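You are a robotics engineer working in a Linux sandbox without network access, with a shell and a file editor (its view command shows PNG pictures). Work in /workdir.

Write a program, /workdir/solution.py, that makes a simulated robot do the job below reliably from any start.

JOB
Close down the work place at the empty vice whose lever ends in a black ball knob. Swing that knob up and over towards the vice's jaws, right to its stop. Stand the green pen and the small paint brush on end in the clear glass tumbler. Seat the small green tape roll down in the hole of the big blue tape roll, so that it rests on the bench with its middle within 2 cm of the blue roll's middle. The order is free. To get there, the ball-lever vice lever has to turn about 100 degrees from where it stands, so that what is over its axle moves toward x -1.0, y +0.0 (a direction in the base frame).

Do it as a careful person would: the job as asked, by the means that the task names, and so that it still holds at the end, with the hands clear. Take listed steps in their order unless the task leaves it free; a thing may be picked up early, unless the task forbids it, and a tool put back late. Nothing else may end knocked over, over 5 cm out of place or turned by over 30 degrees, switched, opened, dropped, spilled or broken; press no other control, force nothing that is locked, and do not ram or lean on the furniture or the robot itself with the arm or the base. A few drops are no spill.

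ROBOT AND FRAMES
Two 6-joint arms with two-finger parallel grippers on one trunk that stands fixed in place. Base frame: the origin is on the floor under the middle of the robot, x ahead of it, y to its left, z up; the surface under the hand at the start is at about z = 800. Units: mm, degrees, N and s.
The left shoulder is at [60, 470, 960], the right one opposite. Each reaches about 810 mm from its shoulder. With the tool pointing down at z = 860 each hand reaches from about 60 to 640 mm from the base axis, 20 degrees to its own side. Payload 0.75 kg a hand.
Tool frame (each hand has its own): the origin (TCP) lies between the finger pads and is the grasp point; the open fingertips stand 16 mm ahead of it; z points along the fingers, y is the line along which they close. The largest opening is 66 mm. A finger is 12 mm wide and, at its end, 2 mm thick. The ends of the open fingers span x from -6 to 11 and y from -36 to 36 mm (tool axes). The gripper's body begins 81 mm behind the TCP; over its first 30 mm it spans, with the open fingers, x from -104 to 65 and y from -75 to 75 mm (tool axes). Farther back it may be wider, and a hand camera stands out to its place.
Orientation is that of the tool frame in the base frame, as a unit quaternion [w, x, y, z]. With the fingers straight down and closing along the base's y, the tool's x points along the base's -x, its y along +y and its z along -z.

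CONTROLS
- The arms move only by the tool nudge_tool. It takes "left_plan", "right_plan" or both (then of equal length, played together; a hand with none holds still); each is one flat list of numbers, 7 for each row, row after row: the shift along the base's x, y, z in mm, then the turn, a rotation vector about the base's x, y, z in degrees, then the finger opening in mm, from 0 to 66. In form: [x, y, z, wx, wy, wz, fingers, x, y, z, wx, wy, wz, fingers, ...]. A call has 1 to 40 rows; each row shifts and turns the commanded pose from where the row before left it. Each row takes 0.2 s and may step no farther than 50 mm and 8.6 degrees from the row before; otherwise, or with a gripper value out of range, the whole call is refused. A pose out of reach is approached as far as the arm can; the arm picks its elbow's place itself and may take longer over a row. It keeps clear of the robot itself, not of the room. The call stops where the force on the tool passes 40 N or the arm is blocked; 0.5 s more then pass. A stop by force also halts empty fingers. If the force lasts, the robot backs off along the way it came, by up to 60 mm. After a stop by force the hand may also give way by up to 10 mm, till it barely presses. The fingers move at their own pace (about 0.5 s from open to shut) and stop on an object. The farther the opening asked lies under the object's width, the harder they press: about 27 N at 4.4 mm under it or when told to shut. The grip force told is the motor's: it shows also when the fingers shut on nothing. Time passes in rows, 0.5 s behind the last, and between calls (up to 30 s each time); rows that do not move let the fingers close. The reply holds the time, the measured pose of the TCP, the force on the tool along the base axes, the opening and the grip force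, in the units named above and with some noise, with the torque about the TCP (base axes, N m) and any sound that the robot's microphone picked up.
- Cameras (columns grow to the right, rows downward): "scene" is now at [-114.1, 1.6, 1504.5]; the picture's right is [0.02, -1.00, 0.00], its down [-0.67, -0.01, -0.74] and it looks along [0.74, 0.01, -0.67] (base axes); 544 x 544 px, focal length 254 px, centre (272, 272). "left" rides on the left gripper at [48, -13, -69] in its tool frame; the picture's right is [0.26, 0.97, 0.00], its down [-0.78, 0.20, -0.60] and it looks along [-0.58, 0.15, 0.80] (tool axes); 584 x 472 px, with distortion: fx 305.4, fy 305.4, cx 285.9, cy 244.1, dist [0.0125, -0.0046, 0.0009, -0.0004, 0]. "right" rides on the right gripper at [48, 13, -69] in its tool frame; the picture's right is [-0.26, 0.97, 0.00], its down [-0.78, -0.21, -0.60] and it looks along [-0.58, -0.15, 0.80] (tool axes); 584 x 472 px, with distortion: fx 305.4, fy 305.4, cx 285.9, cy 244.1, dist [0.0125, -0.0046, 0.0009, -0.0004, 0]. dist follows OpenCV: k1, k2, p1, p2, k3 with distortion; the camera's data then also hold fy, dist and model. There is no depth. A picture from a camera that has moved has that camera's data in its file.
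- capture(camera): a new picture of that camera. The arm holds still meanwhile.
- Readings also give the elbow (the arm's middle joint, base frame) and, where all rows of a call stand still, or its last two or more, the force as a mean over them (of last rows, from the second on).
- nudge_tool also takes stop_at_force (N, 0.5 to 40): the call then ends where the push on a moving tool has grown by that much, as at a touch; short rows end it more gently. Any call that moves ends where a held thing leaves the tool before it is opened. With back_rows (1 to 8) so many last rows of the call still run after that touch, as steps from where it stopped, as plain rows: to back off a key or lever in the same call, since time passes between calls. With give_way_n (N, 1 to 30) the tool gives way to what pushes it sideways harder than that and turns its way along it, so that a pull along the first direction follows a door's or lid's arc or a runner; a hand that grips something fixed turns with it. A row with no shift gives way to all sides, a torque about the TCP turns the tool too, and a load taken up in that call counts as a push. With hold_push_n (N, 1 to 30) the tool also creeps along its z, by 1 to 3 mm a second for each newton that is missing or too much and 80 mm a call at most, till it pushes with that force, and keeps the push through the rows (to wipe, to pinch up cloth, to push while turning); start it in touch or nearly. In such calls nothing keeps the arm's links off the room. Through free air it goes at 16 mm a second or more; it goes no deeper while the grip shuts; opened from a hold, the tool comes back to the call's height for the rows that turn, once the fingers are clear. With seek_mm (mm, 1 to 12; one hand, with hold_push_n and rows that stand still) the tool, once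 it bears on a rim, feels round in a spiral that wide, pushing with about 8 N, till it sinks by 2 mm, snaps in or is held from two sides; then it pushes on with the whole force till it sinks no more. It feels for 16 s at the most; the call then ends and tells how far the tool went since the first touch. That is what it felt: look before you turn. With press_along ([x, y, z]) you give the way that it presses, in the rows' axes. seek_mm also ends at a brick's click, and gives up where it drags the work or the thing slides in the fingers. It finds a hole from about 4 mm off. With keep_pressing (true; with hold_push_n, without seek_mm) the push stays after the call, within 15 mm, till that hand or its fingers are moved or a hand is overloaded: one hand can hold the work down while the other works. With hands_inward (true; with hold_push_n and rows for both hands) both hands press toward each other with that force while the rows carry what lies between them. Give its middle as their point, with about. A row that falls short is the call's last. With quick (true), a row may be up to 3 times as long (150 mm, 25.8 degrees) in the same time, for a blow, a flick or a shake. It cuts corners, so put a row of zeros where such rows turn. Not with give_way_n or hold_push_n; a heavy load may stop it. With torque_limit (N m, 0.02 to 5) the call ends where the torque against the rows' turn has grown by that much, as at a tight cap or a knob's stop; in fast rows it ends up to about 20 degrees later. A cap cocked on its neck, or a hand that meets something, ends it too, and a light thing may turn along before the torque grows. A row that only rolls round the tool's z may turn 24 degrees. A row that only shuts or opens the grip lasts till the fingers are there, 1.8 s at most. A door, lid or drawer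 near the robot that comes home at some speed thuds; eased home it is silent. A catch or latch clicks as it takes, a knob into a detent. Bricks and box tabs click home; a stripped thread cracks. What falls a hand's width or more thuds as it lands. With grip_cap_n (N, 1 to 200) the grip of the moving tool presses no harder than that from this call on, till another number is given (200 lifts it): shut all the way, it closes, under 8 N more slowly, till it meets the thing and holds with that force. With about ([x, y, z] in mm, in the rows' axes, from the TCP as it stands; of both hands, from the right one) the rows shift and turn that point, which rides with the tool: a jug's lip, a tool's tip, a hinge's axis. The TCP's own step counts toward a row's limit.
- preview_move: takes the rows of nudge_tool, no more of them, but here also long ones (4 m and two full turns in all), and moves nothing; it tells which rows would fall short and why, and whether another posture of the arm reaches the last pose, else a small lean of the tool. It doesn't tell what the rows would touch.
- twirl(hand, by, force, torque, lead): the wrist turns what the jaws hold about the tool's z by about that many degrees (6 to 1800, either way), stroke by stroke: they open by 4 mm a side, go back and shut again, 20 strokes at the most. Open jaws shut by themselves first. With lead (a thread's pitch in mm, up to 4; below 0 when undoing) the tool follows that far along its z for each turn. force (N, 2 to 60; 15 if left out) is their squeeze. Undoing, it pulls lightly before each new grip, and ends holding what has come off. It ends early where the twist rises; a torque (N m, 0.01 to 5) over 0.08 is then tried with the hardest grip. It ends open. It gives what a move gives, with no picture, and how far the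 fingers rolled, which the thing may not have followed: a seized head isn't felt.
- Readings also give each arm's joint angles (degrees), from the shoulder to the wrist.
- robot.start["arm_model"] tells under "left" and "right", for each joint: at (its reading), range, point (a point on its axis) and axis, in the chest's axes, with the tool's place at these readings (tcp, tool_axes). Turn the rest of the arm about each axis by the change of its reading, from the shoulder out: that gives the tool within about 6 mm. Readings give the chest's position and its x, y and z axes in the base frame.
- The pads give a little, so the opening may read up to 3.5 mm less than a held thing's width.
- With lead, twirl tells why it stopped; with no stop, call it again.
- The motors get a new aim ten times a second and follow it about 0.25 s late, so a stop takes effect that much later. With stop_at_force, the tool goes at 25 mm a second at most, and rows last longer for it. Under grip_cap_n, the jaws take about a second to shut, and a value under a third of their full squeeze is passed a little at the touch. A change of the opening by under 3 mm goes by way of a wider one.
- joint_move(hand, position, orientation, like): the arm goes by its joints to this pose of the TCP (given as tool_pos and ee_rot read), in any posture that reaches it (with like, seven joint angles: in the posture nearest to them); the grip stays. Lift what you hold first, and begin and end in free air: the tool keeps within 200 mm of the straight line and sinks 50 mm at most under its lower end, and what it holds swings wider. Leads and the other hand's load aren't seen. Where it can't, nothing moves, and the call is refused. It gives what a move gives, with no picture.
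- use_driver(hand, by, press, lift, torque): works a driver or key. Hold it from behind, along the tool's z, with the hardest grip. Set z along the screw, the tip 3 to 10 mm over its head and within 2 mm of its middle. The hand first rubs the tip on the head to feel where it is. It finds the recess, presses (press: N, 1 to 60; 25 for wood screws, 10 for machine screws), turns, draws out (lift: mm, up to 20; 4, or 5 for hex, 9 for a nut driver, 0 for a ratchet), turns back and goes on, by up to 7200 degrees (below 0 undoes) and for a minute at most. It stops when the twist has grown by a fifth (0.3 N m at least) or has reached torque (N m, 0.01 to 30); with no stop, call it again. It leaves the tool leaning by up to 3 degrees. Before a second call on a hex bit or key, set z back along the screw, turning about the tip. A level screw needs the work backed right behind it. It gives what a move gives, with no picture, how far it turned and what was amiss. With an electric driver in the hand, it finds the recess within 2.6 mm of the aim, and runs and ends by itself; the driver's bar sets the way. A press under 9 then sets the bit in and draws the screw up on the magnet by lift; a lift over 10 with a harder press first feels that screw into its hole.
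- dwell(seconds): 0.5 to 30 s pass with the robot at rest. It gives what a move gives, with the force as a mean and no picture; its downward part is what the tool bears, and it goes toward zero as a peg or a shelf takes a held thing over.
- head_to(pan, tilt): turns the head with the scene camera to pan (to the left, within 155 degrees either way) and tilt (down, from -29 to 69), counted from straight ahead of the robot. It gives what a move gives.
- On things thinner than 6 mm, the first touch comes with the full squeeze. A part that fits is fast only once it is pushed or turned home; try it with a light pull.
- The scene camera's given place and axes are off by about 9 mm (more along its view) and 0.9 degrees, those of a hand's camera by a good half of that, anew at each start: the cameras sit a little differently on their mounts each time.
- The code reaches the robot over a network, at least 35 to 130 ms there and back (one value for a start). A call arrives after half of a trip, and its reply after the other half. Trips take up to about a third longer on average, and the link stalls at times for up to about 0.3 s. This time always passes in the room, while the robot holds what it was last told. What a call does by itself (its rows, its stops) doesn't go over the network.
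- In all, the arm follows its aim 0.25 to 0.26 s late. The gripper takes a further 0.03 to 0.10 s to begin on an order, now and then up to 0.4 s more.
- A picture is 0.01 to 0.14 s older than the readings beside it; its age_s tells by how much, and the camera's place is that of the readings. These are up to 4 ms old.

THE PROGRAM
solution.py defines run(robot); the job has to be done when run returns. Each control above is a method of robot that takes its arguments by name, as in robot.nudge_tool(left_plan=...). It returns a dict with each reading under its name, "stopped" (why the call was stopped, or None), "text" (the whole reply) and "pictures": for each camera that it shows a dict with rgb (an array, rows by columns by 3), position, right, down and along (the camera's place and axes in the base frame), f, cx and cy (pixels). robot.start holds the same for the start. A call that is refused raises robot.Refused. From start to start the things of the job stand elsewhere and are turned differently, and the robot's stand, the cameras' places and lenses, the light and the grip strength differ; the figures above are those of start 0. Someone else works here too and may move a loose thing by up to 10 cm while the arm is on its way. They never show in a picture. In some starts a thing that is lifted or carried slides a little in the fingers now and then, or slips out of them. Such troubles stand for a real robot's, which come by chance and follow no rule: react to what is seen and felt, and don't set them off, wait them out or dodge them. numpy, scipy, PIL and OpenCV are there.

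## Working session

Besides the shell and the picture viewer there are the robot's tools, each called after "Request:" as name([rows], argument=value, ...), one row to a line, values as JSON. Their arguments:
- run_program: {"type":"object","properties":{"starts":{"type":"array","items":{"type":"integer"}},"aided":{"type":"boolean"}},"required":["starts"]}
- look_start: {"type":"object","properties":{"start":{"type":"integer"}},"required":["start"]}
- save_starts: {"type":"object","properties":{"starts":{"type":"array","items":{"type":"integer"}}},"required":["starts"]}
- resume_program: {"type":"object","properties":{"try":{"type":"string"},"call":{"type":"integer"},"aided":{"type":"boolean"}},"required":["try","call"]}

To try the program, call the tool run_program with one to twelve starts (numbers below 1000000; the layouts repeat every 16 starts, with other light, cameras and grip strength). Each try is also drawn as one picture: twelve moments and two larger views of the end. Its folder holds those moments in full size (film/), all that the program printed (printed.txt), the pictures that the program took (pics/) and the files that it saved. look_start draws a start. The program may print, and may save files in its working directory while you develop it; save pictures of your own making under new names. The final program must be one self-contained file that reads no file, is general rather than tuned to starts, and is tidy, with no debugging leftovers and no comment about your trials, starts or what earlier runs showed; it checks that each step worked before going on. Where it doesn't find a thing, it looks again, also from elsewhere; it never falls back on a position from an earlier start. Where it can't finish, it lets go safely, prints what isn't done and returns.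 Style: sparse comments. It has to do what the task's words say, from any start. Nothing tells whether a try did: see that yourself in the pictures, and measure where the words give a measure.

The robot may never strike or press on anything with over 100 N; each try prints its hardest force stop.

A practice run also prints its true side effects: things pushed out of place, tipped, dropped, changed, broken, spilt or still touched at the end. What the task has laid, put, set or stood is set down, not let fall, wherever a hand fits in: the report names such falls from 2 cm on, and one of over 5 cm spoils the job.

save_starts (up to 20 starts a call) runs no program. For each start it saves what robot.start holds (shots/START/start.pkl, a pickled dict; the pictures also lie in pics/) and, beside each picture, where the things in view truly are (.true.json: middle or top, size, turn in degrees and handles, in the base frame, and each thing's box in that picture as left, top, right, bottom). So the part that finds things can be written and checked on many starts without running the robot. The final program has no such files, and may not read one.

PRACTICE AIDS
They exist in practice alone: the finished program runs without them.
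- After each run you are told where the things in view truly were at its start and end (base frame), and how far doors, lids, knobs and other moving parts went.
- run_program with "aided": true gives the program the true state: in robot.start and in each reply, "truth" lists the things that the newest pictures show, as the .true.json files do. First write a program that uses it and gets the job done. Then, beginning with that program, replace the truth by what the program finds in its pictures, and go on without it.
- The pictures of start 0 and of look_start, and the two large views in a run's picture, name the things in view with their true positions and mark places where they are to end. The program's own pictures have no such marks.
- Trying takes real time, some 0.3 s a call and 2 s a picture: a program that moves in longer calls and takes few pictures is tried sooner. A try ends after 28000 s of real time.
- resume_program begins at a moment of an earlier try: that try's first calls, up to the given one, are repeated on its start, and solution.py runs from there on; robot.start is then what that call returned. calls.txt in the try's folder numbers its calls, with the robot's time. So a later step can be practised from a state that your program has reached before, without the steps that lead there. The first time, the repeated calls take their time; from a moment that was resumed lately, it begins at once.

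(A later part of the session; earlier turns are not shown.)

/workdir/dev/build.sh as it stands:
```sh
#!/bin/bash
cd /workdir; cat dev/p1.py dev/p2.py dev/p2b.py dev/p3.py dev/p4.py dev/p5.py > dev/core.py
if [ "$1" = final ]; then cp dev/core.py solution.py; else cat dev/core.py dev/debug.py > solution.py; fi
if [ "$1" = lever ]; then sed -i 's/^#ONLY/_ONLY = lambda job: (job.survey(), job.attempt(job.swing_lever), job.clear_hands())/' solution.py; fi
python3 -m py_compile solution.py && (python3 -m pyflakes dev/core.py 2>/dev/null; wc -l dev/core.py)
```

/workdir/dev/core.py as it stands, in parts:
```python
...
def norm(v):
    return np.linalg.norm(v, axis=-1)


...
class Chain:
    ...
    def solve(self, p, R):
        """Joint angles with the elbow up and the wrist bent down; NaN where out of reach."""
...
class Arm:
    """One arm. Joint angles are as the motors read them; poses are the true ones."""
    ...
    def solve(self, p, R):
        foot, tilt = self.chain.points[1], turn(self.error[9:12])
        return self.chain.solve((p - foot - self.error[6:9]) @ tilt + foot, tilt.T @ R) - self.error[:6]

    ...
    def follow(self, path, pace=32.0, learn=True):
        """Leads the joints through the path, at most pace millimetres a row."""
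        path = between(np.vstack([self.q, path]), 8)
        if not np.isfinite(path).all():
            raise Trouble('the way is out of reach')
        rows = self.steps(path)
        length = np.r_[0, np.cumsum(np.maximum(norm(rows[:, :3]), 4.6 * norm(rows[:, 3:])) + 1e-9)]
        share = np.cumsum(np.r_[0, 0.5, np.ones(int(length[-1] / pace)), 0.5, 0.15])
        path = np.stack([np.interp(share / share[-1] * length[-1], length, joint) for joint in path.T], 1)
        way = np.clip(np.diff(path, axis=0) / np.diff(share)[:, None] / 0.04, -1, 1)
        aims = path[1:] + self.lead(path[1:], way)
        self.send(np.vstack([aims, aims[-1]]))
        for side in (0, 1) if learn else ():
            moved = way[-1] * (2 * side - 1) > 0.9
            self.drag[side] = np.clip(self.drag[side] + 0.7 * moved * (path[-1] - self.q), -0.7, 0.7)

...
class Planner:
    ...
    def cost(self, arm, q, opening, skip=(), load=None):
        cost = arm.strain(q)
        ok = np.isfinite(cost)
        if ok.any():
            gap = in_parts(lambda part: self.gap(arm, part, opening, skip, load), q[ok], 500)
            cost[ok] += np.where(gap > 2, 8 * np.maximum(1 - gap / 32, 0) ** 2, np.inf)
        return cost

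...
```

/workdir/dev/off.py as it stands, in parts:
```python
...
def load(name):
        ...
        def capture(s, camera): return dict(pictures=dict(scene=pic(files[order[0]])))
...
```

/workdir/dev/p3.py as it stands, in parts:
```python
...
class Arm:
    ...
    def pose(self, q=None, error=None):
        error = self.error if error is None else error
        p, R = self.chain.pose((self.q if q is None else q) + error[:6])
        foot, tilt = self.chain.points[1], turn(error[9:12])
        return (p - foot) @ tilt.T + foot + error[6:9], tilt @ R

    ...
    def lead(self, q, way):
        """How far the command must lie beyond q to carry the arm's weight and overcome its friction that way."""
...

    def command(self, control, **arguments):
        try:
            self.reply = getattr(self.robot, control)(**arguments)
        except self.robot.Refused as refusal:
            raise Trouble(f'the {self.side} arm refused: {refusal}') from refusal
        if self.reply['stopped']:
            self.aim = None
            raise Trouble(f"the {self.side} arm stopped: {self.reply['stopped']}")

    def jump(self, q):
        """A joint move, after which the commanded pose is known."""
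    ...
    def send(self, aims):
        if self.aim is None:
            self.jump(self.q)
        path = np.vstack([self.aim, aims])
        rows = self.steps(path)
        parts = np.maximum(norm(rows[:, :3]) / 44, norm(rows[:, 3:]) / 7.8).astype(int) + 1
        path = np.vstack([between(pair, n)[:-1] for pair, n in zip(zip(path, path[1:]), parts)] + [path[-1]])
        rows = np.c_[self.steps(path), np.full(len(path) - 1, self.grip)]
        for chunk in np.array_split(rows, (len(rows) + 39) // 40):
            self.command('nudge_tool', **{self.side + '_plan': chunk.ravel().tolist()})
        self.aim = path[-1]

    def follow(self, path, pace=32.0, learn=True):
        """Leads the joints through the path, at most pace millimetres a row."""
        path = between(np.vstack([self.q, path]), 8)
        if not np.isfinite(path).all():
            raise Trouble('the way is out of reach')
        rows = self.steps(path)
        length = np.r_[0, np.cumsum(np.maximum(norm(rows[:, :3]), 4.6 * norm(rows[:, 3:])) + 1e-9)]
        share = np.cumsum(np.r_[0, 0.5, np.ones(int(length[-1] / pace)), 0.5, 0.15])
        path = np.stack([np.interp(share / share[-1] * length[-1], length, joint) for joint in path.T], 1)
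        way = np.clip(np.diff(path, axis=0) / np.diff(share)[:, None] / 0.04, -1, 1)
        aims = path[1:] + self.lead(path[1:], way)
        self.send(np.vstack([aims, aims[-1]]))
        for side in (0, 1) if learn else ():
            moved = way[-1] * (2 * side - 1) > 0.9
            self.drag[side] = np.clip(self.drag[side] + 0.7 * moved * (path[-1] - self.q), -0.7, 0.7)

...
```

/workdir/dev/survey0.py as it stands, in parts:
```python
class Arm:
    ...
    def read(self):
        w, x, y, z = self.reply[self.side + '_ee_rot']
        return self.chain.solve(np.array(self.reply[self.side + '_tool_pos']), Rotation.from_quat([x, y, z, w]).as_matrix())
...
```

```bash
cd /workdir; export OMP_NUM_THREADS=1; python3 - <<'E'
s=open('dev/p3.py').read()
old="""        if self.aim is None:
            self.jump(self.q)
        path = np.vstack([self.aim, aims])"""
new="""        if self.aim is None:
            self.aim = self.q + self.lead(self.q, 0)  # the best guess, should the joint move be refused
            self.jump(self.q)
        path = np.vstack([self.aim, aims])"""
assert old in s; s=s.replace(old,new)
old="""        for chunk in np.array_split(rows, (len(rows) + 39) // 40):
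            self.command('nudge_tool', **{self.side + '_plan': chunk.ravel().tolist()})
        self.aim = path[-1]
"""
new="""        self.aim = path[-1]
        for chunk in np.array_split(rows, (len(rows) + 39) // 40):
            self.command('nudge_tool', **{self.side + '_plan': chunk.ravel().tolist()})
"""
print(s[s.index('    def command'):s.index('    def follow')])
E
cat dev/sheet.py; cat > dev/t4053.py <<'E'
from off import *
job, view, files = load('036_start4053')
for n in sorted(files):
    if 130 < n < 270:
        v = view(n); print(n, files[n][-12:], v.q, v.arm.pose(v.q)[0])
E
cd dev; python3 t4053.py; sed -n 120,215p ../runs/036_start4053/calls.txt | tr '\n' ';' | sed 's/nudge_tool/n/g; s/capture/C/g'
```

```text
    def command(self, control, **arguments):
        try:
            self.reply = getattr(self.robot, control)(**arguments)
        except self.robot.Refused as refusal:
            raise Trouble(f'the {self.side} arm refused: {refusal}') from refusal
        if self.reply['stopped']:
            self.aim = None
            raise Trouble(f"the {self.side} arm stopped: {self.reply['stopped']}")

    def jump(self, q):
        """A joint move, after which the commanded pose is known."""
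        aim = q + self.lead(q, 0)
        p, R = self.chain.pose(aim)
        x, y, z, w = Rotation.from_matrix(R).as_quat()
        self.command('joint_move', hand=self.side, position=p.tolist(), orientation=[w, x, y, z],
                     like=np.insert(aim, 2, 0).tolist())
        self.aim = aim

    def steps(self, path):
        p, R = self.chain.pose(path)
        return np.c_[np.diff(p, axis=0), turn_of(R[1:] @ np.swapaxes(R[:-1], 1, 2))]

    def send(self, aims):
        if self.aim is None:
            self.aim = self.q + self.lead(self.q, 0)  # the best guess, should the joint move be refused
            self.jump(self.q)
        path = np.vstack([self.aim, aims])
        rows = self.steps(path)
        parts = np.maximum(norm(rows[:, :3]) / 44, norm(rows[:, 3:]) / 7.8).astype(int) + 1
        path = np.vstack([between(pair, n)[:-1] for pair, n in zip(zip(path, path[1:]), parts)] + [path[-1]])
        rows = np.c_[self.steps(path), np.full(len(path) - 1, self.grip)]
        for chunk in np.array_split(rows, (len(rows) + 39) // 40):
            self.command('nudge_tool', **{self.side + '_plan': chunk.ravel().tolist()})
        self.aim = path[-1]


import sys, numpy as np
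from PIL import Image, ImageDraw
import glob
d = glob.glob(f'runs/{sys.argv[1]}')[0]; ims = []
for f in sys.argv[2:]:
    f = glob.glob(f'{d}/pics/{int(f):03d}_*.png')[0]
    im = Image.open(f).convert('RGB').resize((438, 354)); ImageDraw.Draw(im).text((4, 4), f.split('/')[-1], fill=(255, 255, 0)); ims.append(np.array(im))
while len(ims) % 4: ims.append(np.zeros_like(ims[0]))
Image.fromarray(np.vstack([np.hstack(ims[i:i + 4]) for i in range(0, len(ims), 4)])).save('dev/a.png')
138 38_right.png [ -8.7  -4.3 143.   38.2  42.2  73.4] [ 318.4 -425.5  855.3]
141 41_right.png [ 23.1   9.7  89.7  24.1 102.   44. ] [ 336.4 -268.4 1024.3]
143 43_right.png [ 71.1 -14.2 125.7 -56.9  51.2  88.1] [ 297.5 -178.3 1035.3]
152 52_right.png [ 64.4   3.9  99.5 -11.7  70.7  68. ] [ 268.3 -132.1  992.3]
154 54_right.png [ 59.   -8.6 111.6  -8.1  65.6  42.4] [ 263.8 -187.6 1004.7]
157 57_right.png [29.4 17.2 89.3 30.9 84.8 63.9] [ 358.9 -186.1  971. ]
159 59_right.png [ 19.5  15.3 103.6  29.6  62.6  78. ] [ 410.4 -253.9  906.4]
161 61_right.png [11.2 22.7 99.1 37.3 61.5 72.6] [ 460.3 -282.2  882.8]
163 63_right.png [35.8 26.1 84.8  2.9 68.8 95.6] [ 434.5 -190.8  896.8]
166 66_right.png [ 15.6  20.7 106.4  31.6  57.1  69.7] [ 419.3 -278.9  856.1]
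171 71_right.png [ 15.5  20.3 107.   31.8  56.8  69.6] [ 418.1 -279.8  856.6]
173 73_right.png [50.  13.  77.5  2.8 89.4 89.9] [ 329.2 -139.4 1036. ]
176 76_right.png [ 72.6 -15.2 125.6 -56.8  54.6  86.1] [ 292.2 -184.9 1041.7]
188 88_right.png [ 48.2  30.9  65.   14.7 105.6  25.7] [ 312.8 -118.2  974.7]
190 90_right.png [ 35.7  26.2  73.6  20.6 104.4  35.9] [ 347.5 -182.8  979.4]
192 92_right.png [ 53.5  -1.6 104.7   2.7  76.8  32.6] [ 260.7 -190.2  993.8]
195 95_right.png [ 34.2   3.  117.5   2.9  59.5  13. ] [ 332.6 -277.3  904.3]
197 97_right.png [ 22.7  -1.5 113.2   2.6  68.2 -17.4] [ 362.8 -337.3  950.8]
199 99_right.png [29.6 30.9 81.1  8.  97.1  9. ] [ 384.  -257.9  901.4]
201 01_right.png [30.7 28.  83.5  6.4 92.1  7.7] [ 387.8 -253.2  905. ]
203 03_right.png [28.1 41.7 65.2 16.7 99.3 26.7] [ 426.4 -212.9  884.1]
205 05_right.png [ 34.2   5.3 113.7   2.6  60.7  13.7] [ 347.  -268.8  908.1]
208 08_right.png [30.4 36.4 78.9  6.3 88.2  7.3] [ 410.7 -242.3  856. ]
216 16_right.png [30.7 37.  78.   6.  88.7  7.2] [ 411.8 -240.6  854.7]
222 22_right.png [51.7 11.4 88.3  2.7 80.1 71.3] [ 312.2 -141.   991.6]
224 24_right.png [37.   3.4 99.9 17.6 80.  73.7] [ 312.6 -208.8  993.8]
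226 26_right.png [56.7 -2.9 97.   2.7 85.6 56.6] [ 245.3 -178.9 1040.9]
228 28_right.png [ 66.8  11.1  99.3 -10.2  60.2  52.1] [261.1 -86.  944.8]
230 30_right.png [32.9 18.7 91.  31.6 80.5 65. ] [ 346.6 -163.9  950.4]
233 33_right.png [29.1 23.7 97.6 36.8 63.2 71.5] [ 384.2 -167.3  881.9]
235 35_right.png [30.3 21.  78.6 33.4 81.  84.6] [ 403.3 -144.7  996.2]
237 37_right.png [18.4 25.3 72.8 32.9 77.8 92.7] [ 496.7 -213.   990.5]
239 39_right.png [44.9 10.9 85.3 17.6 85.  83.2] [ 309.6 -140.2 1018. ]
241 41_right.png [27.9 18.2 97.7 17.  70.6 61.7] [ 388.2 -236.1  902.7]
243 43_right.png [ 26.1  -1.2 122.4  17.7  65.6  58.6] [ 296.2 -296.2  912.8]
245 45_right.png [ 42.5   4.1 113.5   2.7  61.3 102.3] [ 314.6 -229.2  915.6]
248 48_right.png [ 26.9 -13.3 143.   36.9  28.1 119.5] [ 306.  -280.1  901.3]
250 50_right.png [ 26.7   0.5 123.3  14.5  43.9 138. ] [ 361.9 -280.2  899.3]
252 52_right.png [ 41.8   5.6 103.7   2.9  70.  141.6] [ 334.6 -216.1  953.4]
256 56_right.png [ 29.9  -4.6 140.4  17.1  31.7 136.7] [ 295.7 -298.8  855.9]
261 61_right.png [ 29.7  -5.1 140.9  17.1  31.1 137.1] [ 296.2 -300.2  856.5]
264 64_right.png [ 23.1   9.6  90.5  23.4 101.7  43.2] [ 335.3 -270.9 1020.5]
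266 66_right.png [ 74.7 -15.8 129.4 -70.   55.2  97.6] [ 296.8 -184.7 1053.5]
120 217.1 s n;121 217.2 s C;122 219.2 s n;123 221.0 s n;124 222.8 s n;125 224.6 s n;126 226.4 s n;127 228.5 s n;128 231.5 s n;129 231.6 s C;130 233.7 s n;131 233.8 s C;132 237.7 s n;133 237.8 s C;134 242.3 s n;135 242.4 s C;136 244.2 s n;137 244.3 s C;138 246.9 s n;139 247.0 s C;140 251.4 s n;141 251.6 s C;142 253.4 s n;143 254.8 s n;144 256.7 s n;145 258.5 s n;146 258.6 s C;147 262.8 s n;148 262.9 s C;149 267.1 s n;150 267.2 s C;151 268.7 s n;152 270.7 s n;153 272.5 s n;154 274.4 s n;155 277.2 s n;156 281.6 s n;157 283.8 s n;158 285.6 s n;159 287.4 s n;160 291.0 s n;161 291.1 s C;162 293.3 s n;163 293.4 s C;164 296.0 s n;165 296.1 s C;166 300.2 s n;167 300.4 s C;168 302.4 s n;169 302.5 s C;170 305.3 s n;171 305.4 s C;172 308.6 s n;173 308.7 s C;174 311.0 s n;175 311.1 s C;176 313.7 s n;177 313.8 s C;178 318.1 s n;179 318.2 s C;180 320.1 s n;181 321.5 s n;182 322.9 s n;183 324.4 s n;184 325.8 s n;185 327.6 s n;186 329.4 s n;187 329.5 s C;188 333.0 s n;189 333.9 s joint_move;190 336.1 s n;191 338.2 s n;192 338.3 s C;193 340.6 s n;194 340.7 s C;195 343.5 s n;196 343.7 s C;197 348.4 s n;198 348.5 s C;199 352.8 s n;200 352.9 s C;201 355.9 s n;202 356.0 s C;203 359.2 s n;204 359.3 s C;205 361.6 s n;206 361.7 s C;207 364.6 s n;208 364.7 s C;209 368.1 s n;210 368.2 s C;211 370.4 s n;212 370.6 s C;213 372.9 s n;214 373.0 s C;215 378.1 s n;
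```

```bash
cd /workdir; python3 dev/sheet.py 036_start4053 163 166 171 173 176 188 190 192
```

```text
(no output)
```

View /workdir/dev/a.png

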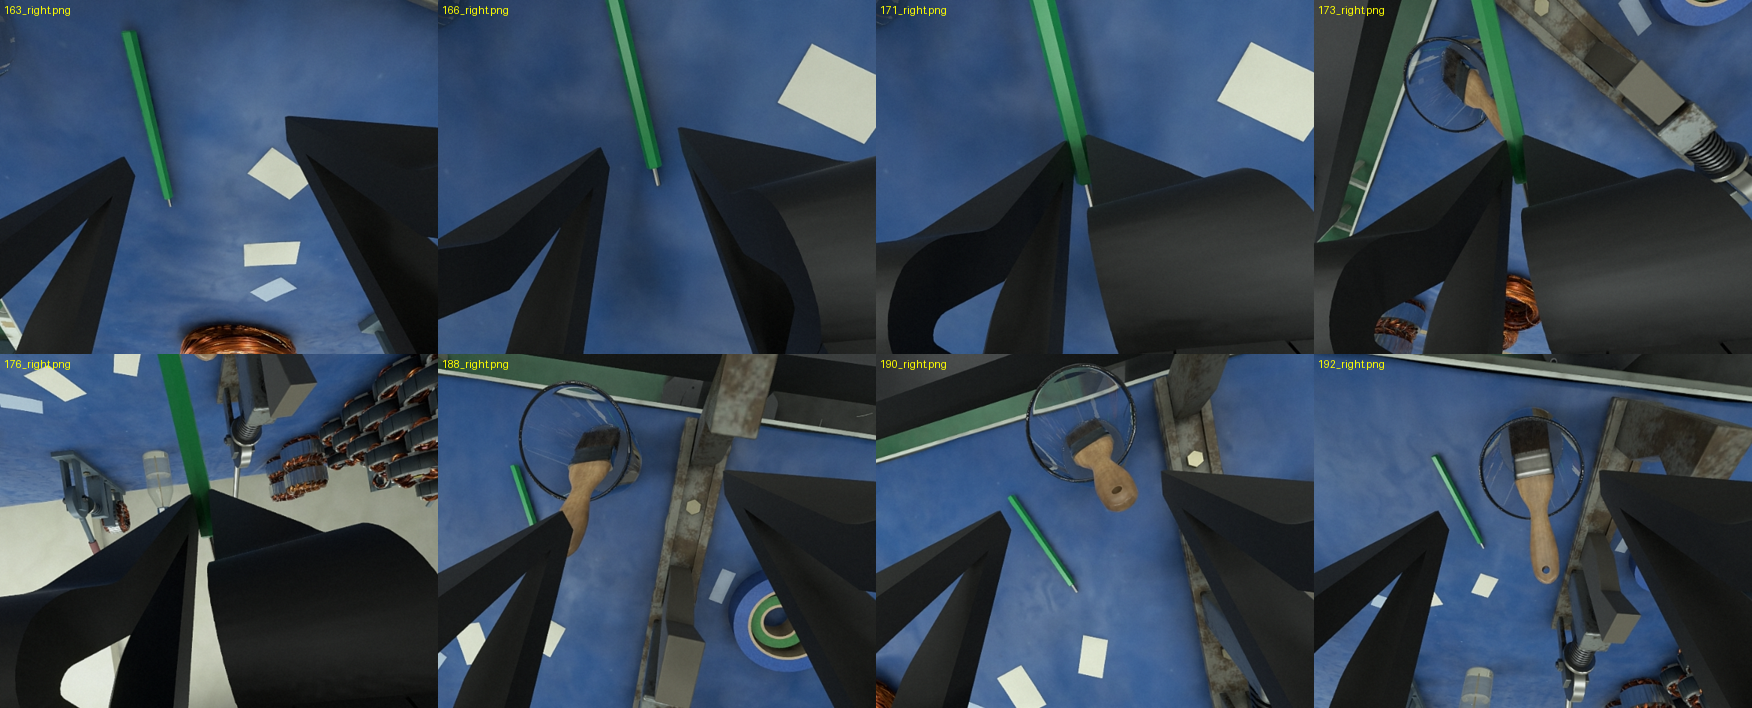

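```bash
cd /workdir; cat > solution.py <<'E'
def run(robot):
    print('\n'.join(l for l in robot.start['text'].split('\n') if not l.startswith(('left_', 'chest', 'head'))))
    r = robot.capture(camera='scene')
    print([(t['name'], t['centre'], t.get('tilt'), t.get('yaw')) for t in r['truth'] if t['name'] in ('green pen', 'paint brush', 'tumbler')])
    r = robot.capture(camera='right')
    print([(t['name'], t['centre'], t.get('tilt'), t.get('yaw')) for t in r['truth'] if t['name'] in ('green pen', 'paint brush', 'tumbler')])
E
```

```text
(no output)
```

Request:
resume_program(try="036_start4053", call=154, aided=true)

```text
start 4053: the program ran to its end; ended at 275 s after 2 calls; force stops 0; side effects: pen is still touched; picture: runs/044_start4053/film.png
truly, at the start (base frame, mm): ball-lever vice lever middle [620.0, -87.0, 924.0], turned to 100.0 degrees (shut 0.0, open 100.0); green pen middle [401.0, -229.0, 804.0], turned -71.0 degrees; tumbler middle [278.0, -183.0, 846.0], turned 166.0 degrees; paint brush middle [331.0, -391.0, 806.0], turned 71.0 degrees; insulating tape middle [240.0, 210.0, 809.0], turned -142.0 degrees; ball-lever vice jaw middle [433.0, -87.0, 879.0], slid to -12.0 (shut -14.0, open 2.0); bare core middle [511.0, 536.0, 908.0], turned -167.0 degrees; bare core middle [524.0, 439.0, 908.0], turned -104.0 degrees; wound stator middle [514.0, 300.0, 935.0], turned 179.0 degrees; wound stator middle [471.0, 300.0, 898.0], turned -88.0 degrees; bare core middle [511.0, 537.0, 877.0], turned -110.0 degrees; bare core middle [522.0, 438.0, 877.0], turned -170.0 degrees; wound stator middle [558.0, 300.0, 972.0], turned -92.0 degrees; wound stator middle [427.0, 299.0, 861.0], turned -91.0 degrees; slot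 tamper middle [387.0, 519.0, 802.0], turned -90.0 degrees; bare core middle [601.0, 520.0, 939.0], turned -115.0 degrees
truly, at the end (base frame, mm): ball-lever vice lever middle [620.0, -87.0, 924.0], turned to 100.0 degrees (shut 0.0, open 100.0); green pen middle [299.0, -204.0, 917.0], turned 21.0 degrees; tumbler middle [278.0, -183.0, 846.0], turned 166.0 degrees; paint brush middle [296.0, -177.0, 876.0], turned -164.0 degrees; insulating tape middle [414.0, 28.0, 809.0], turned -88.0 degrees; ball-lever vice jaw middle [433.0, -87.0, 879.0], slid to -12.0 (shut -14.0, open 2.0); insulation slip middle [394.0, -35.0, 800.0], turned 170.0 degrees; insulation slip middle [509.0, -236.0, 800.0], turned 160.0 degrees; masking tape middle [413.0, 34.0, 812.0], turned -180.0 degrees; insulation slip middle [543.0, -339.0, 800.0], turned -160.0 degrees; bare core middle [511.0, 536.0, 908.0], turned -167.0 degrees; bare core middle [524.0, 439.0, 908.0], turned -104.0 degrees; slot tamper middle [387.0, 519.0, 802.0], turned -90.0 degrees; insulation slip middle [575.0, -408.0, 800.0], turned -120.0 degrees; bare core middle [511.0, 537.0, 877.0], turned -110.0 degrees; wound stator middle [471.0, 300.0, 898.0], turned -88.0 degrees
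truly, parts that move: ball-lever vice lever turns from 0 (shut) to 100 (open) degrees: 100 at the start, 100 to 100 on the way, 100 at the end; ball-lever vice jaw slides from -14 (shut) to 2 (open) mm: -12 at the start, -12 to -12 on the way, -12 at the end; spray trigger turns from 0 (shut) to 20 (open) degrees: -0 at the start, -0 to -0 on the way, -0 at the end
clock: 274.4
right_tool_pos: [297.1, -204.5, 966.4]
right_ee_rot: [0.458, -0.106, 0.881, 0.051]
right_ft_force: [2.3, -3.5, 26.5]
right_wrist_torque: [0.36, 0.07, 0.16]
right_opening: 6.7
right_gripper_force: 32.3
right_joint angles: [71.1, -10.4, 0.0, 138.3, -74.9, 45.8, 110.8]
right_elbow: [61.1, -466.2, 1266.0]
right joints allow a turn about the tool's z of: [60.0, -280.0]
[('green pen', [301.0, -200.0, 927.0], 76, 17.0), ('tumbler', [278.0, -183.0, 846.0], 0, 166.0), ('paint brush', [297.0, -178.0, 876.0], 55, -165.0)]
[('green pen', [299.0, -204.0, 918.0], 74, 21.0), ('tumbler', [278.0, -183.0, 846.0], 0, 166.0), ('paint brush', [296.0, -177.0, 876.0], 55, -164.0)]
```

```bash
cd /workdir; export OMP_NUM_THREADS=1; python3 - <<'E'
s=open('dev/p3.py').read()
old="""        if self.aim is None:
            self.jump(self.q)
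        path = np.vstack([self.aim, aims])"""
new="""        if self.aim is None:
            self.aim = self.q + self.lead(self.q, 0)  # the best guess, should the joint move be refused
            self.jump(self.q)
        path = np.vstack([self.aim, aims])"""
assert old in s; s=s.replace(old,new)
old="""        for chunk in np.array_split(rows, (len(rows) + 39) // 40):
            self.command('nudge_tool', **{self.side + '_plan': chunk.ravel().tolist()})
        self.aim = path[-1]
"""
new="""        fell_short = False
        for chunk in np.array_split(rows, (len(rows) + 39) // 40):
            self.command('nudge_tool', **{self.side + '_plan': chunk.ravel().tolist()})
            fell_short |= 'out of reach' in self.reply['text']
        self.aim = None if fell_short else path[-1]
"""
assert old in s; s=s.replace(old,new)
old="""        for side in (0, 1) if learn else ():"""
new="""        for side in (0, 1) if learn and self.aim is not None else ():"""
assert old in s; s=s.replace(old,new)
open('dev/p3.py','w').write(s)
s=open('dev/p4.py').read()
old="""            cost[ok] += np.where(gap > 2, 8 * np.maximum(1 - gap / 32, 0) ** 2, np.inf)
"""
new="""            from_shoulder = norm((arm.pose(q[ok])[0] - arm.chain.points[1])[:, :2])
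            cost[ok] += np.where(gap > 2, 8 * np.maximum(1 - gap / 32, 0) ** 2, np.inf)
            cost[ok] += 3 * (np.maximum(195 - from_shoulder, 0) / 50) ** 2
"""
assert old in s; s=s.replace(old,new)
open('dev/p4.py','w').write(s)
E
dev/build.sh; cat dev/core.py > solution.py; cat >> solution.py <<'E'


def run(robot):
    np.set_printoptions(precision=1, suppress=True)
    robot.start['pictures'] = robot.capture(camera='left')['pictures']; arm = Arm(robot, 'left')
    far = np.array([6.8, -13.6, 145.8, 2.9, 45., 96.2]) - [0, 15, 10, 0, -25, 0]
    deep = arm.chain.solve(np.array([85, 440, 985.]), arm.pose()[1])
    for name, q in (('out', far), ('deep', deep), ('out', far), ('out', far + 3), ('out', far)):
        try: arm.follow(q)
        except Trouble as t: print('TROUBLE', t)
        print(name, arm.pose()[0] - arm.pose(q)[0], arm.aim is None, [l[:200] for l in arm.reply['text'].split('\n') if 'reach' in l])
E
```

```text
1480 dev/core.py
```

Request:
resume_program(try="036_start2019", call=79)

```text
start 2019: the program ran to its end; ended at 152 s after 8 calls; force stops 0; side effects: none; picture: runs/045_start2019/film.png
truly, at the start (base frame, mm): ball-lever vice lever middle [620.0, 113.0, 924.0], turned to 100.0 degrees (shut 0.0, open 100.0); green pen middle [419.0, -120.0, 804.0], turned 29.0 degrees; tumbler middle [294.0, -99.0, 846.0], turned 12.0 degrees; paint brush middle [271.0, -269.0, 806.0], turned 73.0 degrees; insulating tape middle [254.0, 438.0, 809.0], turned -168.0 degrees; slotted stator middle [391.0, -610.0, 908.0], turned -117.0 degrees; ball-lever vice jaw middle [433.0, 113.0, 879.0], slid to -12.0 (shut -14.0, open 2.0); masking tape middle [261.0, 236.0, 812.0], turned 180.0 degrees; slotted stator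 middle [395.0, -610.0, 836.0], turned -170.0 degrees; insulation slip middle [394.0, 165.0, 800.0], turned 170.0 degrees; wound stator middle [478.0, 408.0, 898.0], turned -179.0 degrees; wound stator middle [434.0, 409.0, 861.0], turned 179.0 degrees; wound stator middle [522.0, 409.0, 935.0], turned 91.0 degrees; wound stator middle [390.0, 408.0, 824.0], turned -89.0 degrees; wound stator middle [566.0, 408.0, 972.0], turned -90.0 degrees; copper coil hank middle [585.0, -380.0, 833.0], turned 175.0 degrees
truly, at the end (base frame, mm): ball-lever vice lever middle [620.0, 113.0, 924.0], turned to 100.0 degrees (shut 0.0, open 100.0); green pen middle [419.0, -120.0, 804.0], turned 29.0 degrees; tumbler middle [294.0, -99.0, 846.0], turned 12.0 degrees; paint brush middle [271.0, -269.0, 806.0], turned 73.0 degrees; insulating tape middle [280.0, 348.0, 809.0], turned -163.0 degrees; wound stator middle [390.0, 408.0, 824.0], turned -89.0 degrees; wound stator middle [383.0, 500.0, 824.0], turned -90.0 degrees; wound stator middle [434.0, 409.0, 861.0], turned 179.0 degrees; wound stator middle [427.0, 499.0, 861.0], turned -91.0 degrees; wound stator middle [471.0, 500.0, 898.0], turned -88.0 degrees; wound stator middle [478.0, 408.0, 898.0], turned -179.0 degrees; masking tape middle [261.0, 236.0, 812.0], turned 180.0 degrees; wound stator middle [471.0, 500.0, 824.0], turned 178.0 degrees; wound stator middle [478.0, 407.0, 824.0], turned 179.0 degrees; wound stator middle [514.0, 500.0, 935.0], turned 179.0 degrees; wound stator middle [522.0, 409.0, 935.0], turned 91.0 degrees
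truly, parts that move: ball-lever vice lever turns from 0 (shut) to 100 (open) degrees: 100 at the start, 100 to 100 on the way, 100 at the end; ball-lever vice jaw slides from -14 (shut) to 2 (open) mm: -12 at the start, -12 to -12 on the way, -12 at the end
out [-0.3 -0.1 -0.2] False []
deep [34.2 51.7  6.3] True ["left hand out of reach, approached as far as the arm can: row 7 (row 7: the arm would meet the robot's body; short by 17.0 mm and 2.0 degrees)"]
out [-0.1  0.5  0.8] False []
out [0.3 0.9 0.5] False []
out [-0.5 -0.6 -1.2] False []
```

```bash
cd /workdir; dev/build.sh
```

```text
1480 dev/core.py
```

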